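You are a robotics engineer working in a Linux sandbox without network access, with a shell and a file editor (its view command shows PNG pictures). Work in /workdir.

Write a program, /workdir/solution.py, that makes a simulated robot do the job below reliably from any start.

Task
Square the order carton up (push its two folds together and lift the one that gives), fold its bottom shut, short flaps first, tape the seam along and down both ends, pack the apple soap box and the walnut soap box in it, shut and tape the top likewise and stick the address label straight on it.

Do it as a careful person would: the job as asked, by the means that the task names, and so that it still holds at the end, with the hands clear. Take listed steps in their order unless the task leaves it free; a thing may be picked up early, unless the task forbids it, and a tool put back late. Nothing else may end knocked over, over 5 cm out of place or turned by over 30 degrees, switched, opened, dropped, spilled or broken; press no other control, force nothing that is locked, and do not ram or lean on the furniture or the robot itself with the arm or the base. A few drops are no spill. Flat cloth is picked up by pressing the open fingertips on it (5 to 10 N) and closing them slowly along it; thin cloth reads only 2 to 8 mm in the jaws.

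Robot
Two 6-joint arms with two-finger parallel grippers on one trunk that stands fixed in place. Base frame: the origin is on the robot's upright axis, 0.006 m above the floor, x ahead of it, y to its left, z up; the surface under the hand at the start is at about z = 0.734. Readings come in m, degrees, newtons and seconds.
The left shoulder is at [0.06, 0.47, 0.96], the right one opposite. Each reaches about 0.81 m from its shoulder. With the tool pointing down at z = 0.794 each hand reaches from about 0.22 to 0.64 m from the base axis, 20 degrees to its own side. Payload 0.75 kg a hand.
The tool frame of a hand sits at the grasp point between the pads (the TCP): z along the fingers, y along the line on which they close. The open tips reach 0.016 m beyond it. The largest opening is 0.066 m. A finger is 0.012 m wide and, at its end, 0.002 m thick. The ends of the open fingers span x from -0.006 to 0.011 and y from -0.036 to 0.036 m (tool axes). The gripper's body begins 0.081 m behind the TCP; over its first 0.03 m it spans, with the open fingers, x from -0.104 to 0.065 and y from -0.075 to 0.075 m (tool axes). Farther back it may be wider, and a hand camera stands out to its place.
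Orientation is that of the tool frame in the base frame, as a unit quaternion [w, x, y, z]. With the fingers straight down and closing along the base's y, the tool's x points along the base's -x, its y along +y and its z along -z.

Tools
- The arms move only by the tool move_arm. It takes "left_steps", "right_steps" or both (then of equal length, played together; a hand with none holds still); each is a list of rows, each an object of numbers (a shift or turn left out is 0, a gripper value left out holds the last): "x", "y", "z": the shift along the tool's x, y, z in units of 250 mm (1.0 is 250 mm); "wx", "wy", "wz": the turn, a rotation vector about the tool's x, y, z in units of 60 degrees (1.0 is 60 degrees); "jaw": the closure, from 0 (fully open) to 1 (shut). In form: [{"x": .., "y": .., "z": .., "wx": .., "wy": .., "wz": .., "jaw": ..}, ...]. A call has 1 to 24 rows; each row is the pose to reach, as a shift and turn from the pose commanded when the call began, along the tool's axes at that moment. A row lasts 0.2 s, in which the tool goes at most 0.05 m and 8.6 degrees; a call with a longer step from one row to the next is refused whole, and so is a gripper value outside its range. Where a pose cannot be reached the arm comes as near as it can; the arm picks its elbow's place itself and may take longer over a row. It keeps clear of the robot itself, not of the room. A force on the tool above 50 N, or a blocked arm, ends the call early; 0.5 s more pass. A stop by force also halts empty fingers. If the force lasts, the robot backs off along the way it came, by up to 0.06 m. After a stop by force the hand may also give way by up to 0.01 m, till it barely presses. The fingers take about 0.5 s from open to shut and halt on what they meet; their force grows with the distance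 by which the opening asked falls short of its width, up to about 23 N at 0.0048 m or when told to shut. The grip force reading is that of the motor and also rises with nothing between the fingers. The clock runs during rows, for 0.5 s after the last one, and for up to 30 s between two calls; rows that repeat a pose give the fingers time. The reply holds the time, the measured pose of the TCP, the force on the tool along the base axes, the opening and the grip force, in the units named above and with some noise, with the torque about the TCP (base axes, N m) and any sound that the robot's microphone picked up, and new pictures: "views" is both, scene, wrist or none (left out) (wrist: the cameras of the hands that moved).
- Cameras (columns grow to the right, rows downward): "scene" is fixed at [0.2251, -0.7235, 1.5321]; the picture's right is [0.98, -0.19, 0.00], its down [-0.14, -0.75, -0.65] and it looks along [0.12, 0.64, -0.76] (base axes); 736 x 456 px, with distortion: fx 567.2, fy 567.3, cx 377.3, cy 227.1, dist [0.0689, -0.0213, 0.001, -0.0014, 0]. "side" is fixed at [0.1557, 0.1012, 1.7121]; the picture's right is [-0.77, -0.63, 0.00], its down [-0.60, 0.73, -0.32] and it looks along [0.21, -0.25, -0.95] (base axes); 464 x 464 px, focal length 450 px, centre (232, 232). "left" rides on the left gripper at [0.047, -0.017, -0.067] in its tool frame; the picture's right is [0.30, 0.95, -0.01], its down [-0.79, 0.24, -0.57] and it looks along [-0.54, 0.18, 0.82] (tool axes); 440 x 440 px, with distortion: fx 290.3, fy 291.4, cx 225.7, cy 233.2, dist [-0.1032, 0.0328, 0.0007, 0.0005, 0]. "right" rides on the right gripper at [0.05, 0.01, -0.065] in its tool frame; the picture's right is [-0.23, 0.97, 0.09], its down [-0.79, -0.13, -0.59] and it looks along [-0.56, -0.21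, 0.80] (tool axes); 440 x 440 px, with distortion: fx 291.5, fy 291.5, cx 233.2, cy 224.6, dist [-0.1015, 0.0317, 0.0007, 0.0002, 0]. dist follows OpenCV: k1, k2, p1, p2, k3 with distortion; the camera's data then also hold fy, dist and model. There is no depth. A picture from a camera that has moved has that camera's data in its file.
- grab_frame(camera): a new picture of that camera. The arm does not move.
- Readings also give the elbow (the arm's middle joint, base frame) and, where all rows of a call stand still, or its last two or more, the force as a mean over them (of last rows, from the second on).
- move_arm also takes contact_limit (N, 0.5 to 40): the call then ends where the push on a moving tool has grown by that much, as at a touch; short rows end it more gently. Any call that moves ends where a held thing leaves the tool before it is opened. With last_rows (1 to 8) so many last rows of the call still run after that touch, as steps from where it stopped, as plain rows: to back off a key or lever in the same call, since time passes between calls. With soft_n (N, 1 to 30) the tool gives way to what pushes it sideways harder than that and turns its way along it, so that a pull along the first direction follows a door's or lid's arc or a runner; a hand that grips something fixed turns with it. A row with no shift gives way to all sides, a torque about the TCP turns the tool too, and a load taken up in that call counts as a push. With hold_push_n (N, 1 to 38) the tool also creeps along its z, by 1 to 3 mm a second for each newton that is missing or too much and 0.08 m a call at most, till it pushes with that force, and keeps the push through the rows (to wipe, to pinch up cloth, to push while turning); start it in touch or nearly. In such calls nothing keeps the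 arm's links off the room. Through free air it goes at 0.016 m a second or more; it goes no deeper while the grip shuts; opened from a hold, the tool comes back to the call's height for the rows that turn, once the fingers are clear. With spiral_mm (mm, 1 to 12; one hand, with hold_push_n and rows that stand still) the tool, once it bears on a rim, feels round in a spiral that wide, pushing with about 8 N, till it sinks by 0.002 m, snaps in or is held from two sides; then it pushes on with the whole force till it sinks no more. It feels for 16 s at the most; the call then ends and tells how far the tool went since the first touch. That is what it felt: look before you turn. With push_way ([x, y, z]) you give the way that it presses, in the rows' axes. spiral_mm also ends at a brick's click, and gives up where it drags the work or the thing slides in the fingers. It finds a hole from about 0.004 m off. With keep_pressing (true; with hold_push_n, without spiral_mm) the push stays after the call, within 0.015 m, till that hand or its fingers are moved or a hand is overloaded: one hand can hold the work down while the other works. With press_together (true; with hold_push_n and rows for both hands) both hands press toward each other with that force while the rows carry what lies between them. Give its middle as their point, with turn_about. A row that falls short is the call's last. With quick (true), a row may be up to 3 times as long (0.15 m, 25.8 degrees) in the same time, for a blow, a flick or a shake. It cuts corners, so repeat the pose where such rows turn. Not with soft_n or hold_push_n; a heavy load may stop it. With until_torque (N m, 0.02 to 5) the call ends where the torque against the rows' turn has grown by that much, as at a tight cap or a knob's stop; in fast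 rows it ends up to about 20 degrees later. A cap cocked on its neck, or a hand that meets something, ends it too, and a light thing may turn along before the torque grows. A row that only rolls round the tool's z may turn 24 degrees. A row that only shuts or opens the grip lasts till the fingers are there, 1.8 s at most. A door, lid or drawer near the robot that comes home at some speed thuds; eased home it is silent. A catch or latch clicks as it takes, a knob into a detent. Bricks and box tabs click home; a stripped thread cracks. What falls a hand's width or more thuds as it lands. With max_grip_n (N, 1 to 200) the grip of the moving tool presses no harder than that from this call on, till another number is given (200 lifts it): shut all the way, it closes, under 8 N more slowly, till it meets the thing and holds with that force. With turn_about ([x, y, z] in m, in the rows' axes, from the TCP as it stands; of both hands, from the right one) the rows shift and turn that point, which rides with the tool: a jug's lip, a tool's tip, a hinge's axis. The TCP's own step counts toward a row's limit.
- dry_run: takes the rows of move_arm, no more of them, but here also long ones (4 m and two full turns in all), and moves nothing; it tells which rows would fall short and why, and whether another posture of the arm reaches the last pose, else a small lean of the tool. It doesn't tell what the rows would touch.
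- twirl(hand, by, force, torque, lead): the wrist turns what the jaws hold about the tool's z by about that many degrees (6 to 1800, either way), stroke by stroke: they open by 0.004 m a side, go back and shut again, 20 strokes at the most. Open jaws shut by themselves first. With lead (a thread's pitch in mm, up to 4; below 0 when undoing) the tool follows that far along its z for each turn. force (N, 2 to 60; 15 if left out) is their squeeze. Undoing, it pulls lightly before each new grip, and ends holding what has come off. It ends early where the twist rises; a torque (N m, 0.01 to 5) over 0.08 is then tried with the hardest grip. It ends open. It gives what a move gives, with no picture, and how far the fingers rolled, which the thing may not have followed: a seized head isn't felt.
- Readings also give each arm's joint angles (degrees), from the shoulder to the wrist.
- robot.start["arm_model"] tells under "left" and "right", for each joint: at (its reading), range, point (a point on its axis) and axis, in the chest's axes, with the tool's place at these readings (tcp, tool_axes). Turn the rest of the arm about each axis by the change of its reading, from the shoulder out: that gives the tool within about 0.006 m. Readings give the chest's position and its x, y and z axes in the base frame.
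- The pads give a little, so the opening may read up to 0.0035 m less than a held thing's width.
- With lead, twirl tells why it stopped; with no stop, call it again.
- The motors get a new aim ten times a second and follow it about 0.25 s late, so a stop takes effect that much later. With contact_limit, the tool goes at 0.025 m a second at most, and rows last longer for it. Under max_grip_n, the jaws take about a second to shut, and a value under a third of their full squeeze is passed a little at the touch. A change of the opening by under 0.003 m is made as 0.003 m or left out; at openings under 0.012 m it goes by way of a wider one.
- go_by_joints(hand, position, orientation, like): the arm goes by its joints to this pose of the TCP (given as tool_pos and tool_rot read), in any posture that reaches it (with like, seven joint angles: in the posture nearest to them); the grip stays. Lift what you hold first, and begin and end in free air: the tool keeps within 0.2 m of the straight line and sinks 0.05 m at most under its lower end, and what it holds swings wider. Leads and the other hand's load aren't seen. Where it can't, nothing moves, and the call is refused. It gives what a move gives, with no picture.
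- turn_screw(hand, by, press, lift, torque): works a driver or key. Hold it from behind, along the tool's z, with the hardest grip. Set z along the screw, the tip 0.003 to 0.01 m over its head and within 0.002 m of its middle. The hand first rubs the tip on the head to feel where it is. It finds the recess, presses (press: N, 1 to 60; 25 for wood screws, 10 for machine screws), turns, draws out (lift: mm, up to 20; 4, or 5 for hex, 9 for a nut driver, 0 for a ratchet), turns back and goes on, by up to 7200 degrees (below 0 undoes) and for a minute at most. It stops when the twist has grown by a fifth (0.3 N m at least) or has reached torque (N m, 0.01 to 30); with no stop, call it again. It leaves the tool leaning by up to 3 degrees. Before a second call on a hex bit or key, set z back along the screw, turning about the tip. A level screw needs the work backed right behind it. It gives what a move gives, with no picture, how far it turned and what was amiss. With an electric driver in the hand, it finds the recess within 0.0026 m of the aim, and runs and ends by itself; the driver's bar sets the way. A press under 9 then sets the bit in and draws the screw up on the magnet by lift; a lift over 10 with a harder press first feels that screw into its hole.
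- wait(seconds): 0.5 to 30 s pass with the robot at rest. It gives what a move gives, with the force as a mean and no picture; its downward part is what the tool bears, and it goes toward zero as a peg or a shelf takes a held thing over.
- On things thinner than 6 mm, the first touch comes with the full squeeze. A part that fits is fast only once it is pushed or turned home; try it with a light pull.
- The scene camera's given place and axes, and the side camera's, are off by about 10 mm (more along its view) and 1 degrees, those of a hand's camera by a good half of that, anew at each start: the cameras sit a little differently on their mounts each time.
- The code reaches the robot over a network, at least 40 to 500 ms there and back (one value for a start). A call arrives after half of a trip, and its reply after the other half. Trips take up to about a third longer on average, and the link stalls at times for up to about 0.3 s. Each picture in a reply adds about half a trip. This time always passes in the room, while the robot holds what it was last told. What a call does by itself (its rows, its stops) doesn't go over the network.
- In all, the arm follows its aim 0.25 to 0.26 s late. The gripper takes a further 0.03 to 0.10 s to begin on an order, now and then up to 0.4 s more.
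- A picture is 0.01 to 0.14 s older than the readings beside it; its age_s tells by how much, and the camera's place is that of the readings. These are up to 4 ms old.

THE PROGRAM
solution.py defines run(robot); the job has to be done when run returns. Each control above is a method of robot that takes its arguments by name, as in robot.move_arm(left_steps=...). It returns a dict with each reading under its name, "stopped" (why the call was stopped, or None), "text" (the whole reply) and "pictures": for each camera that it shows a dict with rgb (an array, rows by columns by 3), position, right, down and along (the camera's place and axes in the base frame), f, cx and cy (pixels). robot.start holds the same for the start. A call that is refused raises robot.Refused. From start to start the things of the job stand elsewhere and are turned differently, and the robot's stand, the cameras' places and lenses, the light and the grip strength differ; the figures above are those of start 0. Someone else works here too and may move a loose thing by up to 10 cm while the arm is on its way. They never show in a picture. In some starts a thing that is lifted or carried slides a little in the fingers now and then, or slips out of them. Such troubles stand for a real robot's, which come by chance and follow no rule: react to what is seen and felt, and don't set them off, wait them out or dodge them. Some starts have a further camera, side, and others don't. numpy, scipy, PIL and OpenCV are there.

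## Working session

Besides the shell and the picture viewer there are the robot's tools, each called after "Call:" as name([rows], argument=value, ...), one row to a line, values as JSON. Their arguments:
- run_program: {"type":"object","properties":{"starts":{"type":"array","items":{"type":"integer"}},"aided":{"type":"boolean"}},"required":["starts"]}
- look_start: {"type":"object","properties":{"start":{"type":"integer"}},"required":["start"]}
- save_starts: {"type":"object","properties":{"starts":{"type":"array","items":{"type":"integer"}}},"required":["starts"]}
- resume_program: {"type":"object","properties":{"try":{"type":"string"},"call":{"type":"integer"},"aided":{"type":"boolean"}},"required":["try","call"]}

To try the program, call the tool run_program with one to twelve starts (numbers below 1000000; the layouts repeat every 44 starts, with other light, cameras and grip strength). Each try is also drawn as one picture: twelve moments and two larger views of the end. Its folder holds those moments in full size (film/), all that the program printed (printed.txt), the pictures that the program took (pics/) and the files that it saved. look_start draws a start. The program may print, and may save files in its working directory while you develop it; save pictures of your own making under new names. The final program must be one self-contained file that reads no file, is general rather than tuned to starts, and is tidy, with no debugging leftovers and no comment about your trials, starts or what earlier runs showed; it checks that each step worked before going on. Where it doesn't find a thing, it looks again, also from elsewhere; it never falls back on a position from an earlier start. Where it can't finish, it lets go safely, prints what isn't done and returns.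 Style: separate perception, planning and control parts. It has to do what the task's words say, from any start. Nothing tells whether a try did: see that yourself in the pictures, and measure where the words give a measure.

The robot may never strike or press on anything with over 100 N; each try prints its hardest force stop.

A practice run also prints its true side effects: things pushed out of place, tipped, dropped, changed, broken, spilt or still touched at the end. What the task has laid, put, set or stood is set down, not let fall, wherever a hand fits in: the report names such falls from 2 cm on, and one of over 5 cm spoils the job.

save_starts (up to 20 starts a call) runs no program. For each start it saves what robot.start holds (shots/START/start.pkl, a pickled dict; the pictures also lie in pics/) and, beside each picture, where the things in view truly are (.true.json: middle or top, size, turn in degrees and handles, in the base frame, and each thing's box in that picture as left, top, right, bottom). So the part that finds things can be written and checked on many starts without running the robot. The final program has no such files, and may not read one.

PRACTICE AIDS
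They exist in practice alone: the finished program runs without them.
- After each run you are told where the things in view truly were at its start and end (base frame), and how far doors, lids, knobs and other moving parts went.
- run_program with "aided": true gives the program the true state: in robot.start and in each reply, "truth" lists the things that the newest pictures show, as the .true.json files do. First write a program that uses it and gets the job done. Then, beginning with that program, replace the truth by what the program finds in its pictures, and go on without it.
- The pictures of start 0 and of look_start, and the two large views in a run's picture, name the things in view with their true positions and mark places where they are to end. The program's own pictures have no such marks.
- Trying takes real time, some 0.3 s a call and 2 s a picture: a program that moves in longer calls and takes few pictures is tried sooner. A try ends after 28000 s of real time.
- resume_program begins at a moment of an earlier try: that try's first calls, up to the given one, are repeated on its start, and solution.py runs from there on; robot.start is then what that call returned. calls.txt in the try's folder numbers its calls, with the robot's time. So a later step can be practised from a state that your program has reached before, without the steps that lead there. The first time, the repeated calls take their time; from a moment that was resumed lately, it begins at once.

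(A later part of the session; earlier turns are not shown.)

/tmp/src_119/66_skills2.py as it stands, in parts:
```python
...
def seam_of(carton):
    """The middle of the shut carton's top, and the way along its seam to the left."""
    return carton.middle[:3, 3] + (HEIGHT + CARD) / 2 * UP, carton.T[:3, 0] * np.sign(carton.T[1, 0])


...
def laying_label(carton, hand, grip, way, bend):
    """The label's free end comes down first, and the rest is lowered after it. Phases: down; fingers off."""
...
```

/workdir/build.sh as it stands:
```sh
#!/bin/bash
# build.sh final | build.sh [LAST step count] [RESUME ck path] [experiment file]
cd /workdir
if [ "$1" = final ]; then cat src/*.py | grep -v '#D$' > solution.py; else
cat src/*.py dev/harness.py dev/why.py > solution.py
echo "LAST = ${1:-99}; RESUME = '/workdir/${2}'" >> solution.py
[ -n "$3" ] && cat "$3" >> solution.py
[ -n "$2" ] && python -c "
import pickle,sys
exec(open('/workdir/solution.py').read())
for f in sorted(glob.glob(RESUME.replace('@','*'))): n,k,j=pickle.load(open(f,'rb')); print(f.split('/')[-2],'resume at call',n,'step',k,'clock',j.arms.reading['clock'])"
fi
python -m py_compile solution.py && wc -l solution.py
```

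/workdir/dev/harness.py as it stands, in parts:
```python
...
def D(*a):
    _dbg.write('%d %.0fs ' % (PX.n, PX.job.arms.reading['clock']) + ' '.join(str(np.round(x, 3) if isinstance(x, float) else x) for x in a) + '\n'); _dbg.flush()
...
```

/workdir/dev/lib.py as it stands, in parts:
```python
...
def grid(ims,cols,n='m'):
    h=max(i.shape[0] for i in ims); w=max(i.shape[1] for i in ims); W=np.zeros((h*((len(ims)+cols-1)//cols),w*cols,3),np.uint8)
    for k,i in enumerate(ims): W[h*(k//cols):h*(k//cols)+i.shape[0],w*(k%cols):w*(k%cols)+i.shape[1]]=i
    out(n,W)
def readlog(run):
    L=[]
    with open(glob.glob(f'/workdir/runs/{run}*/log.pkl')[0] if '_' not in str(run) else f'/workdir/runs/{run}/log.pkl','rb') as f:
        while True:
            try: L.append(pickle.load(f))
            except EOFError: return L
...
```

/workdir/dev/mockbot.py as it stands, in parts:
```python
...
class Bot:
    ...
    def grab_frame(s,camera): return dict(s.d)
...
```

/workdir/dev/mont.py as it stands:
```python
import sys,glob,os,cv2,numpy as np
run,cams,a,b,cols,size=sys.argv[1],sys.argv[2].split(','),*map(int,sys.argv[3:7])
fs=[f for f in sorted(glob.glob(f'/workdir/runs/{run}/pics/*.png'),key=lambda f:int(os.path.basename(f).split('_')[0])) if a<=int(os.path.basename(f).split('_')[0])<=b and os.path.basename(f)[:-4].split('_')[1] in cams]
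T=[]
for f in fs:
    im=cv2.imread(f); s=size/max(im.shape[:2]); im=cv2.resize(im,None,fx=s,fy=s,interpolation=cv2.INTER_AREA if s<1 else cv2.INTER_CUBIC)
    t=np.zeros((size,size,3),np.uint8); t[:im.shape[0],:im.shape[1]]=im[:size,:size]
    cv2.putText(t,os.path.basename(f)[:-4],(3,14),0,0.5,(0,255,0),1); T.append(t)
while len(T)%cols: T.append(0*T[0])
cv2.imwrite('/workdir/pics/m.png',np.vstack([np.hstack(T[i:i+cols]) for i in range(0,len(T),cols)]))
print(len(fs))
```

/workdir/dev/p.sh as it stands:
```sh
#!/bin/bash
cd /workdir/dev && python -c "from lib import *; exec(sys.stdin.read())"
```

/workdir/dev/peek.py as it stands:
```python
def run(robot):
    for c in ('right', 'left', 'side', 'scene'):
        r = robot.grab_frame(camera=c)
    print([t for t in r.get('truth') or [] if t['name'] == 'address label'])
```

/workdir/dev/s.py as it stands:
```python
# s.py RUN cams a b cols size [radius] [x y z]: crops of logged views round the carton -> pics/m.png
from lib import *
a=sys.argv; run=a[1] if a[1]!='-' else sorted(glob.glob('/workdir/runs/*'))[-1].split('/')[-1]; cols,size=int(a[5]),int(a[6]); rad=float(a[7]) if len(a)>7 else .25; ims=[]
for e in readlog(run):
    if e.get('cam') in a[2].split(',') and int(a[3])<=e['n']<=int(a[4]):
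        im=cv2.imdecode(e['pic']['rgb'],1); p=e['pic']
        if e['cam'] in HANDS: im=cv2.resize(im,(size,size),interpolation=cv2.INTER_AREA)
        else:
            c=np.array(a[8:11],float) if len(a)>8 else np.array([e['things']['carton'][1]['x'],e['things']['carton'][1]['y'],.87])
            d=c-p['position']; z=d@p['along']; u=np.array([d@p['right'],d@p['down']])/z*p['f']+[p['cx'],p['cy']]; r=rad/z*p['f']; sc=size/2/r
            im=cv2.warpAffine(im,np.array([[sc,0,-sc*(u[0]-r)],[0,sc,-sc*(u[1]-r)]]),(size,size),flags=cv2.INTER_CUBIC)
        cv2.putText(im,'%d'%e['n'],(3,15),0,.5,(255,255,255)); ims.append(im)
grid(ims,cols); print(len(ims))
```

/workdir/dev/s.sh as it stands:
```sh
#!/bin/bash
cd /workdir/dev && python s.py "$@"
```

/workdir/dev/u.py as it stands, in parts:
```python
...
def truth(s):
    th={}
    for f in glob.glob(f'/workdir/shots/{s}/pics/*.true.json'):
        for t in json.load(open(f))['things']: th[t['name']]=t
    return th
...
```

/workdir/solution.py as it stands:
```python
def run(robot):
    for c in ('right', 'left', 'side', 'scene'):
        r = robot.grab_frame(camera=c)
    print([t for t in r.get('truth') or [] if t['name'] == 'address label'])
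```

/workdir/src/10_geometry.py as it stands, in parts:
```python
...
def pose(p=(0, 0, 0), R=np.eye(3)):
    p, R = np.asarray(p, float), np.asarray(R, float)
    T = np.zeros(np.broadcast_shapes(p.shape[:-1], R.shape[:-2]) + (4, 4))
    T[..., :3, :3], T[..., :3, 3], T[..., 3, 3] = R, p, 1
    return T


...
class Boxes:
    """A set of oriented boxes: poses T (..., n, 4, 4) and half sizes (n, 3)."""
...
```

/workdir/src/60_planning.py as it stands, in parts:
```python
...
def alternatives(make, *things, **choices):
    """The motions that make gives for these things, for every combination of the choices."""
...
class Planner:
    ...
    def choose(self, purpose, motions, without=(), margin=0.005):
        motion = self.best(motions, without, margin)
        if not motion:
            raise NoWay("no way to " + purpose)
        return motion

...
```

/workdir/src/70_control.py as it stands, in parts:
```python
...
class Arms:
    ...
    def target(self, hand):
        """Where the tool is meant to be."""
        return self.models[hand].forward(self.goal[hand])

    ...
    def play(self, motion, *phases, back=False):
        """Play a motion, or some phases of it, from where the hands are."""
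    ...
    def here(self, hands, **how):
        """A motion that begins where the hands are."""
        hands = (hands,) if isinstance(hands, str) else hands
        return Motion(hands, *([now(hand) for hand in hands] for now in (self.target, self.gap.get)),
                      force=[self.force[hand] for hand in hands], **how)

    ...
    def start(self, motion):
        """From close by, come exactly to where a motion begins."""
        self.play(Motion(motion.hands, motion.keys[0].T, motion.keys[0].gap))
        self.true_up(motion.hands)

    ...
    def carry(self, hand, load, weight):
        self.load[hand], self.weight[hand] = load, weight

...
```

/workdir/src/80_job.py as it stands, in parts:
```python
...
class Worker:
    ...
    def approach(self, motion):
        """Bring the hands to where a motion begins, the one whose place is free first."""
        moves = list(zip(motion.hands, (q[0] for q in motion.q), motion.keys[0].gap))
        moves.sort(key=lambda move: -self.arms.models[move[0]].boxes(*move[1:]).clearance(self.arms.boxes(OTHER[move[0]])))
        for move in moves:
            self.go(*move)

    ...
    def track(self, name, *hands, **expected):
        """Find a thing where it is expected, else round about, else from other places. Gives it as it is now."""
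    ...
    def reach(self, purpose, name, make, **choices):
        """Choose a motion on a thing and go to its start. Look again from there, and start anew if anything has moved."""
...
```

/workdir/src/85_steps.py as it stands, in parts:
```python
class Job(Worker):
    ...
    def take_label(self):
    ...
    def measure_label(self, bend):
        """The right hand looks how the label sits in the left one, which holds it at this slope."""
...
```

View /workdir/pics/m.png

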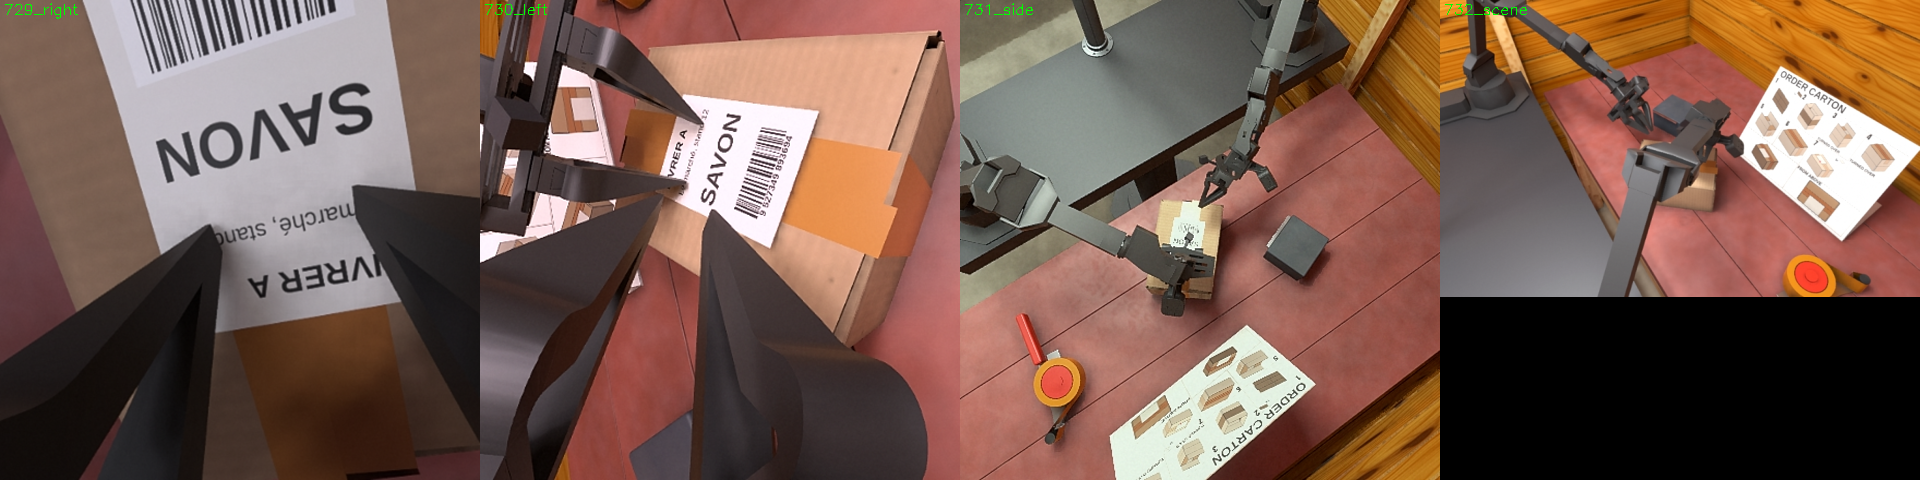

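```bash
cd /workdir && cp dev/peek.py solution.py && dev/p.sh <<'EOF'
for e in readlog('129_start2204'):
    if 660<=e['n']<=700 and 'cam' in e:
        print(e['n'],e['cam'],[(t['centre'],t['yaw'],t.get('tilt'),t.get('foot_top_z')) for t in e['truth'] or [] if t['name']=='address label'])
    elif 668<=e['n']<=674: print(e['n'], e['read']['text'][:400].replace('\n',' | '), e['read'].get('left_joint angles'))
EOF
```

```text
660 scene [([0.443, -0.12, 0.933], -132.0, 50, [0.891, 0.975])]
661 right [([0.443, -0.12, 0.933], -132.0, 50, [0.891, 0.975])]
668 clock: 1371.8 | left_tool_pos: [0.3978, -0.0467, 0.871] | left_tool_rot: [0.022, -0.301, 0.836, -0.458] | left_wrist_force: [-0.6, 1.5, 5.1] | left_ft_torque: [-0.3, -0.02, 0.01] | left_finger_gap: 0.0003 | left_gripper_force: 33.3 | left_joint angles: [53.1, 35.2, 0.0, 92.7, 98.0, 11.9, 0.3] | left_elbow: [0.1931, 0.293, 1.1709] | right_tool_pos: [0.465, -0.1357, 0.9121] | right_tool_rot: [-0.167, 0.317, 0.93, 0.085 [53.1, 35.2, 0.0, 92.7, 98.0, 11.9, 0.3]
669 clock: 1377.2 | left_tool_pos: [0.3978, -0.0466, 0.871] | left_tool_rot: [0.022, -0.301, 0.836, -0.458] | left_wrist_force: [1.1, -1.0, 2.6] | left_mean force: [0.78, -0.22, 3.22] | left_ft_torque: [-0.27, 0.01, 0.01] | left_finger_gap: 0.0003 | left_gripper_force: 33.2 | left_joint angles: [53.1, 35.2, 0.0, 92.7, 97.9, 11.8, 0.4] | left_elbow: [0.1931, 0.293, 1.1709] | right_tool_pos: [0.4483, -0.1206, 0.8623] | right [53.1, 35.2, 0.0, 92.7, 97.9, 11.8, 0.4]
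670 clock: 1380.6 | left_tool_pos: [0.3867, -0.018, 0.9407] | left_tool_rot: [0.019, -0.306, 0.829, -0.467] | left_wrist_force: [-0.4, -1.7, -3.4] | left_ft_torque: [0.0, -0.03, 0.13] | left_finger_gap: 0.0159 | left_gripper_force: 0.0 | left_joint angles: [51.8, 23.1, 0.0, 99.0, 76.6, 13.3, 22.8] | left_elbow: [0.167, 0.334, 1.2129] | right_tool_pos: [0.4483, -0.1206, 0.8622] | right_tool_rot: [-0.17, 0.317, 0.929, 0.08 [51.8, 23.1, 0.0, 99.0, 76.6, 13.3, 22.8]
671 clock: 1382.1 | left_tool_pos: [0.3869, -0.018, 0.9409] | left_tool_rot: [0.019, -0.306, 0.83, -0.466] | left_wrist_force: [0.2, 0.0, -2.3] | left_ft_torque: [-0.01, -0.06, 0.14] | left_finger_gap: 0.0159 | left_gripper_force: 0.0 | left_joint angles: [51.8, 23.1, 0.0, 98.9, 75.8, 13.3, 23.4] | left_elbow: [0.167, 0.334, 1.2129] | right_tool_pos: [0.4493, -0.1213, 0.9105] | right_tool_rot: [-0.168, 0.318, 0.93, 0.081 [51.8, 23.1, 0.0, 98.9, 75.8, 13.3, 23.4]
672 clock: 1386.0 | left_tool_pos: [0.2419, 0.4703, 1.0011] | left_tool_rot: [0.312, 0.001, 0.95, 0.004] | left_wrist_force: [3.3, 0.2, 1.7] | left_ft_torque: [-0.08, -0.02, -0.02] | left_finger_gap: 0.0159 | left_gripper_force: 0.1 | left_joint angles: [0.9, -61.9, 0.0, 150.4, -1.2, 55.1, 1.1] | left_elbow: [-0.1772, 0.474, 1.1539] | right_tool_pos: [0.4493, -0.1215, 0.9114] | right_tool_rot: [-0.168, 0.318, 0.93, 0.081 [0.9, -61.9, 0.0, 150.4, -1.2, 55.1, 1.1]
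673 clock: 1386.8 | left_tool_pos: [0.2419, 0.4718, 1.0012] | left_tool_rot: [0.313, 0.0, 0.95, 0.005] | left_wrist_force: [1.3, 0.1, 1.9] | left_ft_torque: [-0.01, -0.1, -0.01] | left_finger_gap: 0.0159 | left_gripper_force: 0.0 | left_joint angles: [0.3, -62.0, 0.0, 150.4, -0.9, 55.2, 0.6] | left_elbow: [-0.177, 0.4712, 1.1531] | right_tool_pos: [0.4493, -0.1215, 0.9114] | right_tool_rot: [-0.168, 0.318, 0.93, 0.081] | r [0.3, -62.0, 0.0, 150.4, -0.9, 55.2, 0.6]
674 clock: 1388.1 | left_tool_pos: [0.2419, 0.4717, 1.0012] | left_tool_rot: [0.313, 0.0, 0.95, 0.005] | left_wrist_force: [0.5, -0.7, 1.9] | left_ft_torque: [0.03, -0.1, -0.01] | left_finger_gap: 0.0159 | left_gripper_force: 0.0 | left_joint angles: [0.3, -62.0, 0.0, 150.4, -0.9, 55.2, 0.5] | left_elbow: [-0.177, 0.4712, 1.1531] | right_tool_pos: [0.4658, -0.1379, 0.9105] | right_tool_rot: [-0.168, 0.316, 0.93, 0.081] | r [0.3, -62.0, 0.0, 150.4, -0.9, 55.2, 0.5]
675 scene [([0.281, 0.478, 0.949], 179.0, 89, [0.886, 1.012])]
676 right [([0.281, 0.479, 0.948], 178.0, 90, [0.885, 1.012])]
688 right [([0.267, 0.469, 0.938], 157.0, 90, [0.87, 1.006])]
689 scene [([0.266, 0.469, 0.938], 157.0, 90, [0.87, 1.006])]
690 right [([0.266, 0.469, 0.938], 157.0, 90, [0.87, 1.006])]
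693 scene [([0.265, 0.47, 0.937], 157.0, 90, [0.869, 1.006])]
695 scene [([0.264, 0.47, 0.937], 157.0, 90, [0.868, 1.005])]
696 scene [([0.264, 0.47, 0.936], 157.0, 90, [0.868, 1.005])]
699 left [([0.551, 0.094, 0.959], -33.0, 72, [0.898, 1.02])]
```

Call:
resume_program(try="129_start2204", call=671, aided=true)

```text
start 2204: the program ran to its end; ended at 1382 s after 4 calls; force stops 0; side effects: none; picture: runs/133_start2204/film.png
truly, at the start (base frame, m): order carton middle [0.444, -0.098, 0.743], turned -96.0 degrees; apple soap box middle [0.364, 0.225, 0.756], turned -89.0 degrees; order carton inside top [0.4, -0.093, 0.82], turned -96.0 degrees; walnut soap box middle [0.363, 0.118, 0.756], turned -19.0 degrees; address label middle [0.542, 0.126, 0.816], turned -69.0 degrees; order carton left bottom flap middle [0.363, -0.054, 0.75], turned to 0.0 degrees (shut 90.0, open 0.0); order carton front bottom flap middle [0.356, -0.089, 0.743], turned to 0.0 degrees (shut 90.0, open 0.0); order carton left wall middle [0.448, -0.063, 0.75], turned to 2.0 degrees (shut 90.0, open 0.0); order carton back bottom flap middle [0.34, -0.238, 0.752], turned to 0.0 degrees (shut 90.0, open 0.0); order carton back wall middle [0.428, -0.247, 0.752], turned to 178.0 degrees (shut 90.0, open 0.0); order carton right bottom flap middle [0.34, -0.273, 0.746], turned to -0.0 degrees (shut 90.0, open 0.0); order carton left top flap middle [0.532, -0.072, 0.75], turned to 0.0 degrees (shut 90.0, open 0.0); order carton front top flap middle [0.532, -0.108, 0.743], turned to 0.0 degrees (shut 90.0, open 0.0); order carton right wall middle [0.424, -0.282, 0.746], turned to 2.0 degrees (shut 90.0, open 0.0); label feeder middle [0.566, 0.135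, 0.779], turned -69.0 degrees; order carton back top flap middle [0.516, -0.257, 0.752], turned to 0.0 degrees (shut 90.0, open 0.0)
truly, at the end (base frame, m): order carton middle [0.473, -0.044, 0.794], turned -41.0 degrees; address label middle [0.42, -0.1, 0.846], turned -132.0 degrees; order carton back top flap middle [0.403, -0.136, 0.844], turned to 90.4 degrees (shut 90.0, open 0.0); order carton front top flap middle [0.448, -0.073, 0.844], turned to 90.3 degrees (shut 90.0, open 0.0); order carton right top flap middle [0.48, -0.154, 0.839], turned to 92.6 degrees (shut 90.0, open 0.0); order carton left top flap middle [0.37, -0.056, 0.839], turned to 92.3 degrees (shut 90.0, open 0.0); order carton right wall middle [0.51, -0.178, 0.794], turned to 87.5 degrees (shut 90.0, open 0.0); order carton back wall middle [0.378, -0.165, 0.794], turned to 92.5 degrees (shut 90.0, open 0.0); order carton left wall middle [0.34, -0.032, 0.794], turned to 87.5 degrees (shut 90.0, open 0.0); label feeder middle [0.566, 0.135, 0.779], turned -69.0 degrees; carton leaflet middle [0.778, -0.275, 0.874], turned -85.0 degrees; red tape gun middle [0.494, -0.533, 0.77], turned -5.0 degrees
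truly, parts that move: order carton left bottom flap turns from 90 (shut) to 0 (open) degrees: 0 at the start, 0 to 0 on the way, 0 at the end; order carton front bottom flap turns from 90 (shut) to 0 (open) degrees: 0 at the start, 0 to 0 on the way, 0 at the end; order carton left wall turns from 90 (shut) to 0 (open) degrees: 2 at the start, 2 to 87.5 on the way, 87.5 at the end; order carton back bottom flap turns from 90 (shut) to 0 (open) degrees: 0 at the start, 0 to 0 on the way, 0 at the end; order carton back wall turns from 90 (shut) to 0 (open) degrees: 178 at the start, 92.5 to 178 on the way, 92.5 at the end; order carton right bottom flap turns from 90 (shut) to 0 (open) degrees: -0 at the start, -0 to -0 on the way, -0 at the end; order carton left top flap turns from 90 (shut) to 0 (open) degrees: 0 at the start, 0 to 92.3 on the way, 92.3 at the end; order carton front top flap turns from 90 (shut) to 0 (open) degrees: 0 at the start, 0 to 90.3 on the way, 90.3 at the end
[{'name': 'address label', 'centre': [0.42, -0.1, 0.846], 'size': [0.076, 0.114, 0.0], 'yaw': -132.0, 'tilt': 0, 'foot_top_z': [0.846, 0.846]}]
```

Call:
resume_program(try="129_start2204", call=673, aided=true)

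```text
start 2204: the program ran to its end; ended at 1387 s after 4 calls; force stops 0; side effects: none; picture: runs/134_start2204/film.png
truly, at the start (base frame, m): order carton middle [0.444, -0.098, 0.743], turned -96.0 degrees; apple soap box middle [0.364, 0.225, 0.756], turned -89.0 degrees; order carton inside top [0.4, -0.093, 0.82], turned -96.0 degrees; walnut soap box middle [0.363, 0.118, 0.756], turned -19.0 degrees; address label middle [0.542, 0.126, 0.816], turned -69.0 degrees; order carton left bottom flap middle [0.363, -0.054, 0.75], turned to 0.0 degrees (shut 90.0, open 0.0); order carton front bottom flap middle [0.356, -0.089, 0.743], turned to 0.0 degrees (shut 90.0, open 0.0); order carton left wall middle [0.448, -0.063, 0.75], turned to 2.0 degrees (shut 90.0, open 0.0); order carton back bottom flap middle [0.34, -0.238, 0.752], turned to 0.0 degrees (shut 90.0, open 0.0); order carton back wall middle [0.428, -0.247, 0.752], turned to 178.0 degrees (shut 90.0, open 0.0); order carton right bottom flap middle [0.34, -0.273, 0.746], turned to -0.0 degrees (shut 90.0, open 0.0); order carton left top flap middle [0.532, -0.072, 0.75], turned to 0.0 degrees (shut 90.0, open 0.0); order carton front top flap middle [0.532, -0.108, 0.743], turned to 0.0 degrees (shut 90.0, open 0.0); order carton right wall middle [0.424, -0.282, 0.746], turned to 2.0 degrees (shut 90.0, open 0.0); label feeder middle [0.566, 0.135, 0.779], turned -69.0 degrees; order carton back top flap middle [0.516, -0.257, 0.752], turned to 0.0 degrees (shut 90.0, open 0.0)
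truly, at the end (base frame, m): order carton middle [0.473, -0.044, 0.794], turned -41.0 degrees; address label middle [0.42, -0.1, 0.846], turned -132.0 degrees; order carton back top flap middle [0.403, -0.136, 0.844], turned to 90.4 degrees (shut 90.0, open 0.0); order carton front top flap middle [0.448, -0.073, 0.844], turned to 90.3 degrees (shut 90.0, open 0.0); order carton right top flap middle [0.48, -0.154, 0.839], turned to 92.6 degrees (shut 90.0, open 0.0); order carton left top flap middle [0.37, -0.056, 0.839], turned to 92.3 degrees (shut 90.0, open 0.0); order carton right wall middle [0.51, -0.178, 0.794], turned to 87.5 degrees (shut 90.0, open 0.0); order carton back wall middle [0.378, -0.165, 0.794], turned to 92.5 degrees (shut 90.0, open 0.0); label feeder middle [0.566, 0.135, 0.779], turned -69.0 degrees; carton leaflet middle [0.778, -0.275, 0.874], turned -85.0 degrees; red tape gun middle [0.494, -0.533, 0.77], turned -5.0 degrees
truly, parts that move: order carton left bottom flap turns from 90 (shut) to 0 (open) degrees: 0 at the start, 0 to 0 on the way, 0 at the end; order carton front bottom flap turns from 90 (shut) to 0 (open) degrees: 0 at the start, 0 to 0 on the way, 0 at the end; order carton left wall turns from 90 (shut) to 0 (open) degrees: 2 at the start, 2 to 87.5 on the way, 87.5 at the end; order carton back bottom flap turns from 90 (shut) to 0 (open) degrees: 0 at the start, 0 to 0 on the way, 0 at the end; order carton back wall turns from 90 (shut) to 0 (open) degrees: 178 at the start, 92.5 to 178 on the way, 92.5 at the end; order carton right bottom flap turns from 90 (shut) to 0 (open) degrees: -0 at the start, -0 to -0 on the way, -0 at the end; order carton left top flap turns from 90 (shut) to 0 (open) degrees: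 0 at the start, 0 to 92.3 on the way, 92.3 at the end; order carton front top flap turns from 90 (shut) to 0 (open) degrees: 0 at the start, 0 to 90.3 on the way, 90.3 at the end
[{'name': 'address label', 'centre': [0.42, -0.1, 0.846], 'size': [0.076, 0.114, 0.0], 'yaw': -132.0, 'tilt': 0, 'foot_top_z': [0.846, 0.846]}]
```

```bash
cd /workdir; ./build.sh; python dev/mont.py 134_start2204 right,left,side,scene 0 9999 4 480
```

```text
2974 solution.py
4
```

View /workdir/pics/m.png

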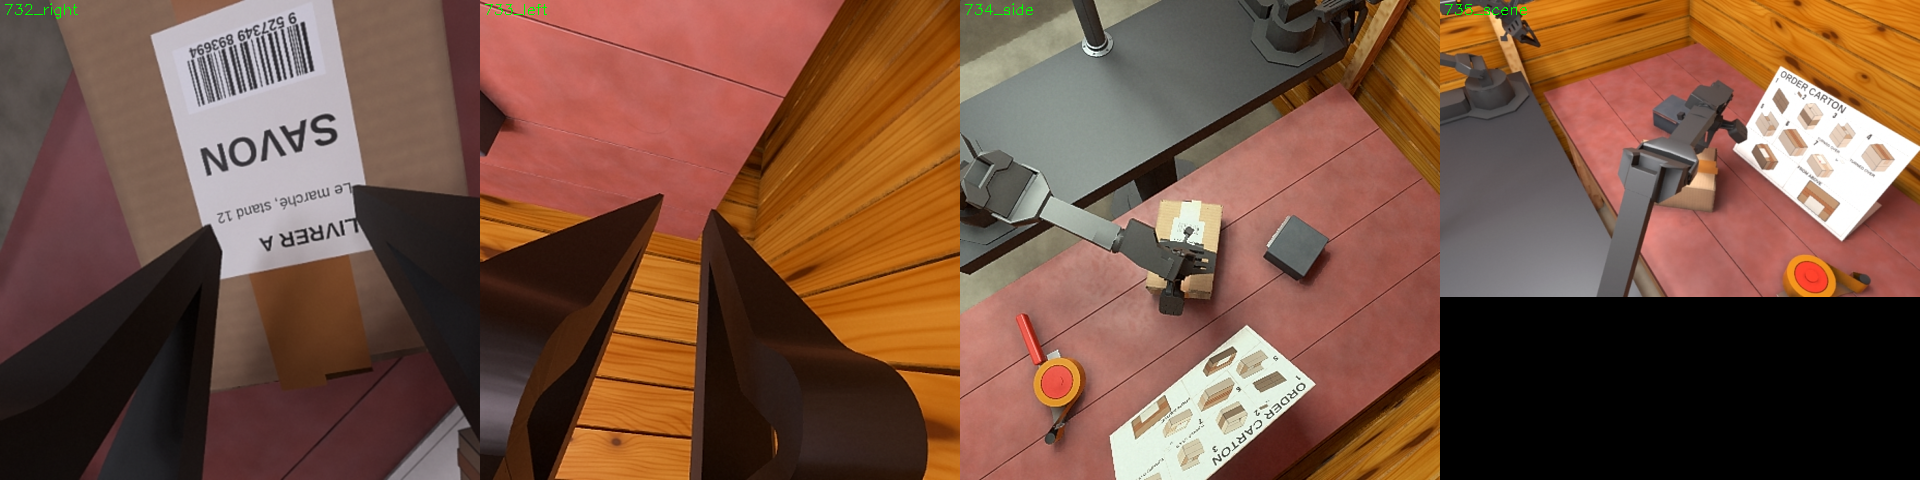

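```bash
cd /workdir && dev/p.sh <<'EOF'
ims=[]
for e in readlog('129_start2204'):
    if 674<=e['n']<=730 and 'cam' in e:
        im=cv2.imdecode(e['pic']['rgb'],1)
        if e['cam']=='left': ims.append(cv2.resize(im,(600,600),interpolation=cv2.INTER_CUBIC)); print(e['n'],e['read']['left_finger_gap'])
        elif e['cam']=='scene' and e['n'] in (675,689,695): ims.append(cv2.resize(im[:150,:150],(600,600),interpolation=cv2.INTER_CUBIC))
grid(ims[:6],3)
EOF
```

```text
699 0.0659
705 0.0659
710 0.0659
716 0.0659
```

View /workdir/pics/m.png

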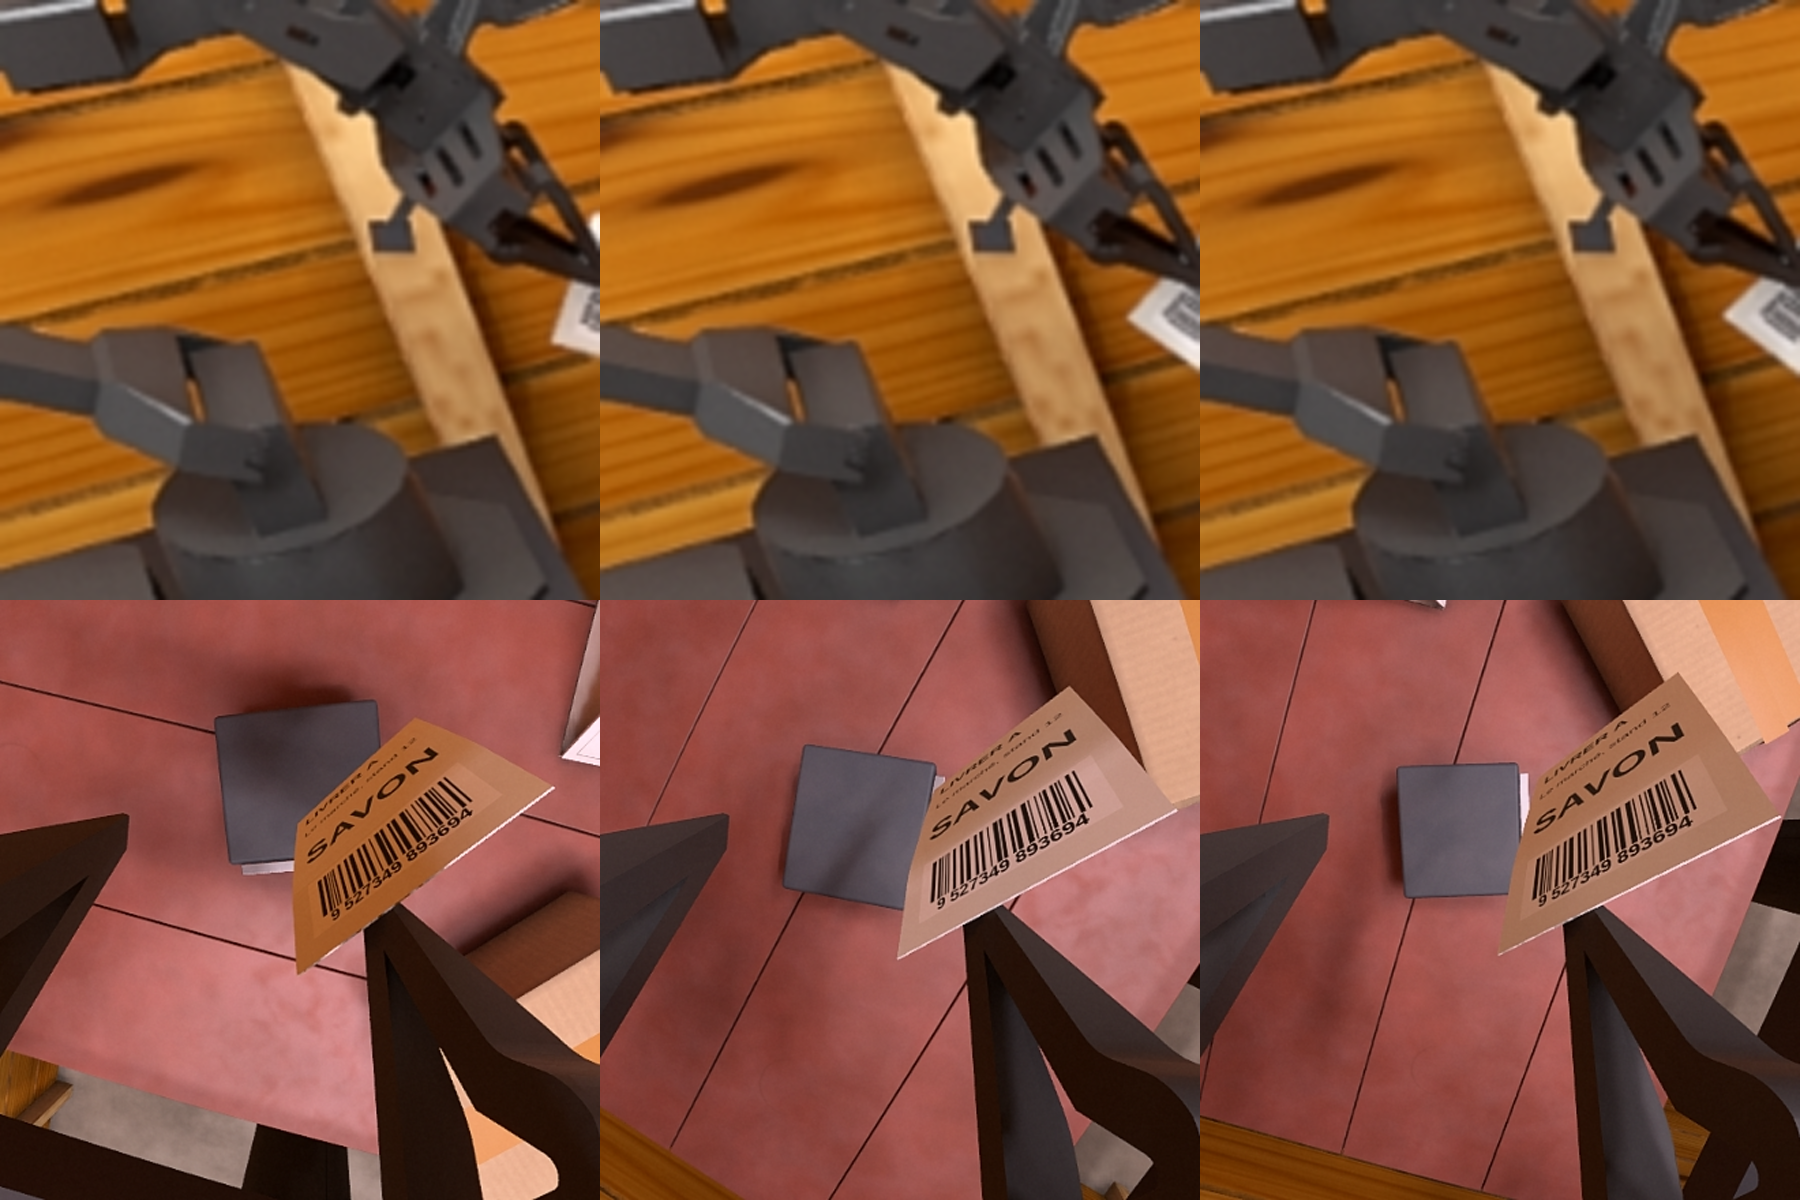

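```bash
cd /workdir && cat > /tmp/exp1.py <<'EOF'
SHOW = ['address label']
MODE = 'old'; PRESS = True
def experiment(self):
    self.take_label()
    choice = self.reach("lay the label on the carton", "carton", grip=[self.pinch], **LAYING_LABEL).choice
    self.measure_label(choice["bend"])
    carton = self.track("carton", "right")
    motion = laying_label(carton, **dict(choice, grip=self.pinch))
    self.arms.start(motion)
    self.arms.play(motion, 0)
    def pics():
        self.robot.grab_frame(camera='left')
        t = PX.truth['address label']; D('  L', t['centre'], t['yaw'], t['foot_top_z'], self.arms.pose('left')[:3, 3])
    pics()
    spots = [(0.045 * choice["way"], 0.04), (0.025 * choice["way"], 0.04)]
    presses = alternatives(carton=[carton], hand=["right"], spots=[spots], **PRESSING)
    press = self.planner.choose("hold the label down", presses, ["carton"])
    if PRESS:
        self.approach(press)
        self.arms.play(press, 0)
    pics()
    self.arms.carry("left", Boxes(), 0)
    a = self.arms
    a.play(a.here('left').by(0.004 * UP, gap=0.016, rows=4)); pics()
    way = -a.target('left')[:3, 2] if MODE == 'old' else -choice['way'] * seam_of(carton)[1]
    for _ in range(7):
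        a.play(a.here('left').by(0.006 * way)); pics()
    for _ in range(2):
        a.play(a.here('left').by(0.02 * UP)); pics()
EOF
./build.sh 0 'runs/129_start2204/ck_11.pkl' /tmp/exp1.py
```

```text
129_start2204 resume at call 634 step 11 clock 1308.2
3003 solution.py
```

Call:
resume_program(try="129_start2204", call=634, aided=true)

```text
start 2204: the program ran to its end; ended at 1388 s after 56 calls; force stops 0; side effects: order label is still touched; picture: runs/135_start2204/film.png
truly, at the start (base frame, m): order carton middle [0.444, -0.098, 0.743], turned -96.0 degrees; apple soap box middle [0.364, 0.225, 0.756], turned -89.0 degrees; order carton inside top [0.4, -0.093, 0.82], turned -96.0 degrees; walnut soap box middle [0.363, 0.118, 0.756], turned -19.0 degrees; address label middle [0.542, 0.126, 0.816], turned -69.0 degrees; order carton left bottom flap middle [0.363, -0.054, 0.75], turned to 0.0 degrees (shut 90.0, open 0.0); order carton front bottom flap middle [0.356, -0.089, 0.743], turned to 0.0 degrees (shut 90.0, open 0.0); order carton left wall middle [0.448, -0.063, 0.75], turned to 2.0 degrees (shut 90.0, open 0.0); order carton back bottom flap middle [0.34, -0.238, 0.752], turned to 0.0 degrees (shut 90.0, open 0.0); order carton back wall middle [0.428, -0.247, 0.752], turned to 178.0 degrees (shut 90.0, open 0.0); order carton right bottom flap middle [0.34, -0.273, 0.746], turned to -0.0 degrees (shut 90.0, open 0.0); order carton left top flap middle [0.532, -0.072, 0.75], turned to 0.0 degrees (shut 90.0, open 0.0); order carton front top flap middle [0.532, -0.108, 0.743], turned to 0.0 degrees (shut 90.0, open 0.0); order carton right wall middle [0.424, -0.282, 0.746], turned to 2.0 degrees (shut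 90.0, open 0.0); label feeder middle [0.566, 0.135, 0.779], turned -69.0 degrees; order carton back top flap middle [0.516, -0.257, 0.752], turned to 0.0 degrees (shut 90.0, open 0.0)
truly, at the end (base frame, m): order carton middle [0.472, -0.042, 0.794], turned -41.0 degrees; address label middle [0.419, -0.1, 0.848], turned -132.0 degrees; order carton back top flap middle [0.402, -0.133, 0.844], turned to 90.4 degrees (shut 90.0, open 0.0); order carton right top flap middle [0.479, -0.151, 0.839], turned to 92.6 degrees (shut 90.0, open 0.0); order carton front top flap middle [0.447, -0.071, 0.844], turned to 90.4 degrees (shut 90.0, open 0.0); order carton left top flap middle [0.37, -0.053, 0.839], turned to 92.3 degrees (shut 90.0, open 0.0); order carton back wall middle [0.377, -0.162, 0.794], turned to 92.5 degrees (shut 90.0, open 0.0); order carton right wall middle [0.509, -0.175, 0.794], turned to 87.5 degrees (shut 90.0, open 0.0); order carton left wall middle [0.34, -0.029, 0.794], turned to 87.5 degrees (shut 90.0, open 0.0); label feeder middle [0.566, 0.135, 0.779], turned -69.0 degrees; carton leaflet middle [0.778, -0.275, 0.874], turned -85.0 degrees; red tape gun middle [0.494, -0.533, 0.77], turned -5.0 degrees
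truly, parts that move: order carton left bottom flap turns from 90 (shut) to 0 (open) degrees: 0 at the start, 0 to 0 on the way, 0 at the end; order carton front bottom flap turns from 90 (shut) to 0 (open) degrees: 0 at the start, 0 to 0 on the way, 0 at the end; order carton left wall turns from 90 (shut) to 0 (open) degrees: 2 at the start, 2 to 87.5 on the way, 87.5 at the end; order carton back bottom flap turns from 90 (shut) to 0 (open) degrees: 0 at the start, 0 to 0 on the way, 0 at the end; order carton back wall turns from 90 (shut) to 0 (open) degrees: 178 at the start, 92.5 to 178 on the way, 92.5 at the end; order carton right bottom flap turns from 90 (shut) to 0 (open) degrees: -0 at the start, -0 to -0 on the way, -0 at the end; order carton left top flap turns from 90 (shut) to 0 (open) degrees: 0 at the start, 0 to 92.3 on the way, 92.3 at the end; order carton front top flap turns from 90 (shut) to 0 (open) degrees: 0 at the start, 0 to 90.4 on the way, 90.4 at the end
clock 1388 calls 690 cpu 4 MB 222
```

```bash
cd /workdir; grep "  L " runs/135_start2204/dbg.txt; dev/s.sh 135_start2204 left 650 720 4 440 >/dev/null
```

```text
667 1368s   L [0.422, -0.103, 0.858] -132.0 [0.846, 0.87] [ 0.389 -0.052  0.868]
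670 1377s   L [0.422, -0.103, 0.858] -132.0 [0.846, 0.87] [ 0.389 -0.052  0.868]
672 1378s   L [0.42, -0.101, 0.854] -132.0 [0.846, 0.863] [ 0.389 -0.051  0.868]
674 1380s   L [0.42, -0.101, 0.855] -132.0 [0.846, 0.864] [ 0.386 -0.047  0.874]
676 1381s   L [0.42, -0.101, 0.855] -132.0 [0.846, 0.864] [ 0.387 -0.042  0.876]
678 1382s   L [0.419, -0.1, 0.849] -132.0 [0.846, 0.852] [ 0.384 -0.037  0.878]
680 1383s   L [0.419, -0.1, 0.849] -132.0 [0.846, 0.851] [ 0.382 -0.033  0.883]
682 1384s   L [0.419, -0.1, 0.848] -132.0 [0.846, 0.851] [ 0.382 -0.027  0.885]
684 1385s   L [0.419, -0.1, 0.848] -132.0 [0.846, 0.851] [ 0.38  -0.023  0.89 ]
686 1386s   L [0.419, -0.1, 0.848] -132.0 [0.846, 0.851] [ 0.378 -0.018  0.893]
688 1387s   L [0.419, -0.1, 0.848] -132.0 [0.846, 0.85] [ 0.378 -0.016  0.912]
690 1388s   L [0.419, -0.1, 0.848] -132.0 [0.846, 0.85] [ 0.378 -0.016  0.932]
```

View /workdir/pics/m.png

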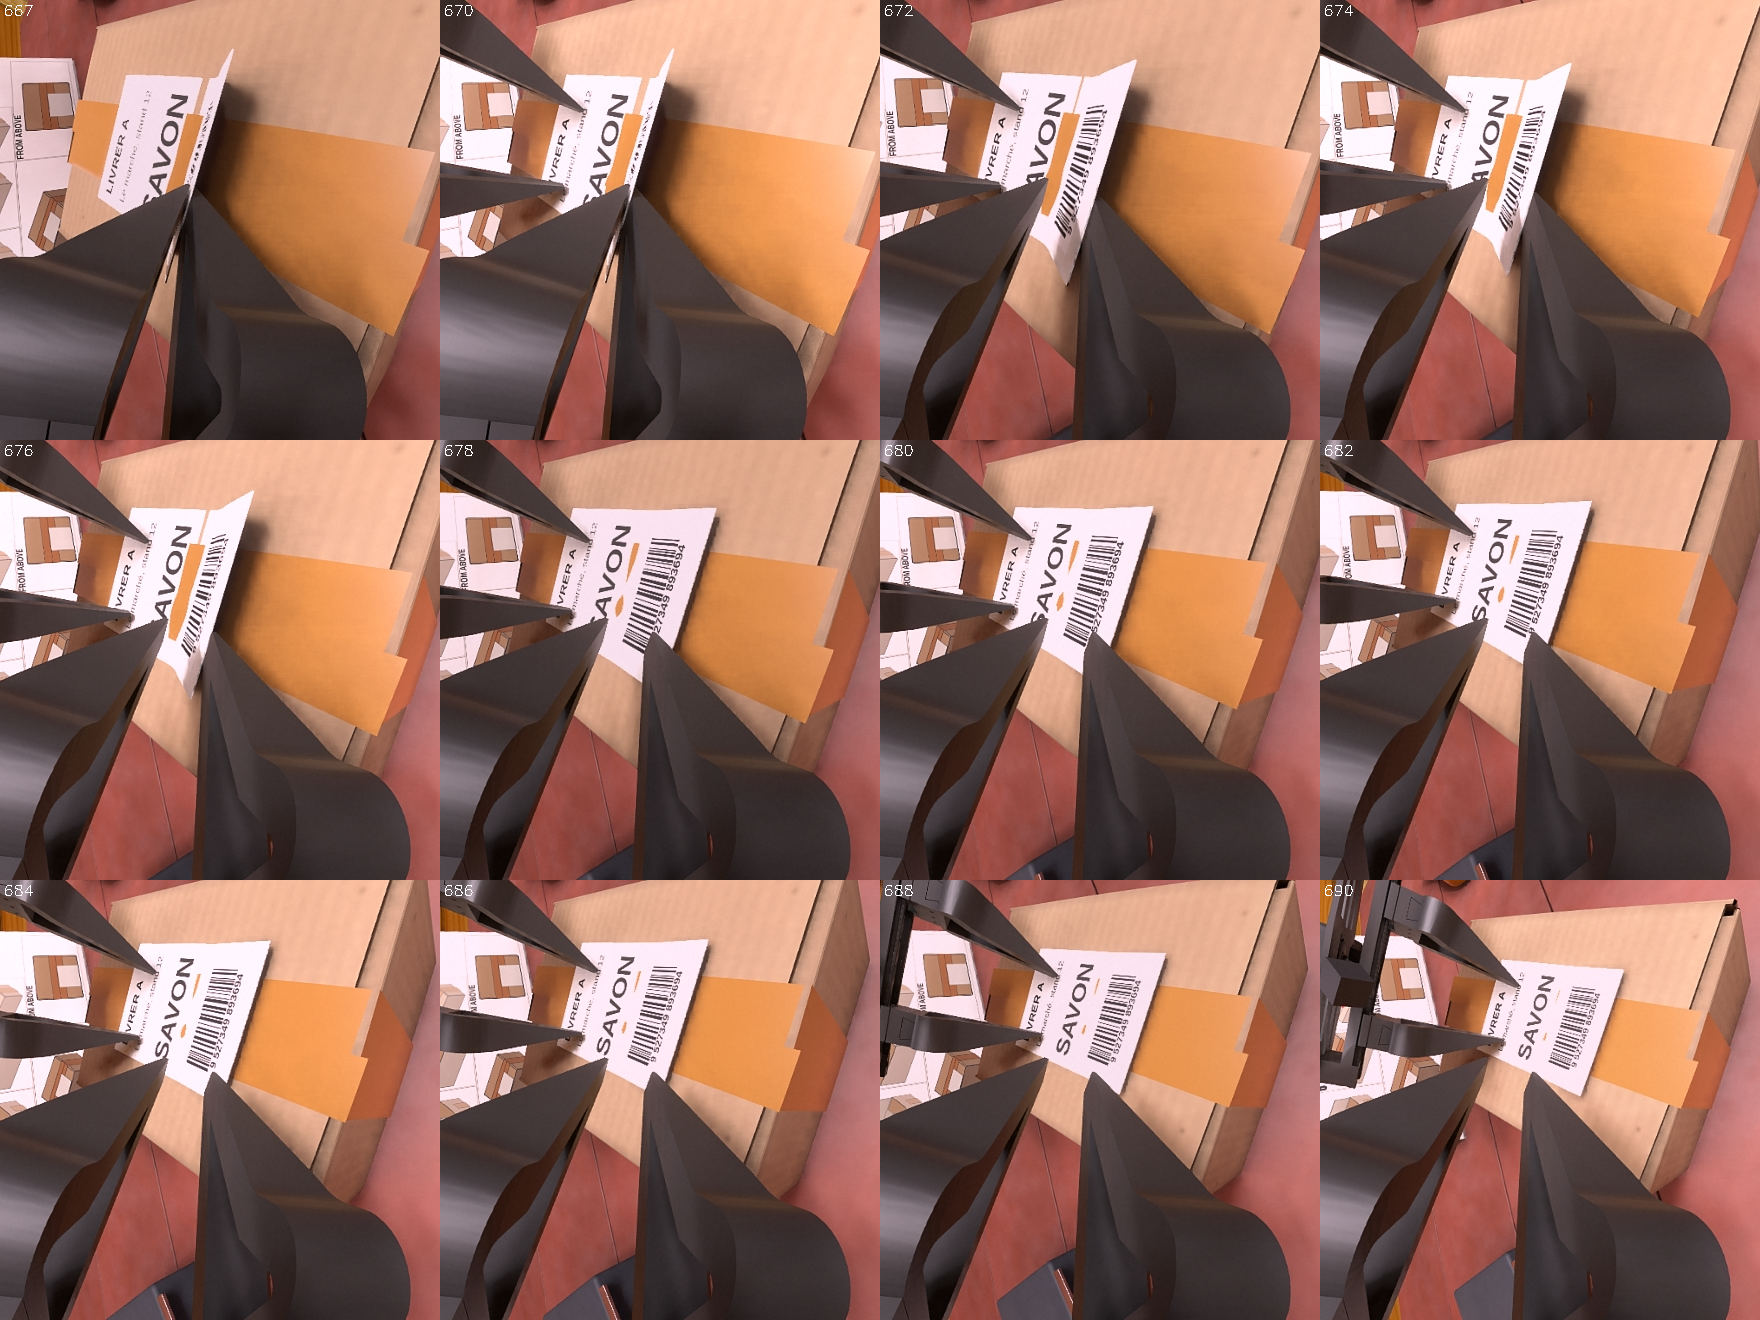

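```bash
cd /workdir && sed -i "s/MODE = 'old'; PRESS = True/MODE = 'old'; PRESS = False/" /tmp/exp1.py && ./build.sh 0 'runs/129_start2204/ck_11.pkl' /tmp/exp1.py
```

```text
129_start2204 resume at call 634 step 11 clock 1308.2
3003 solution.py
```

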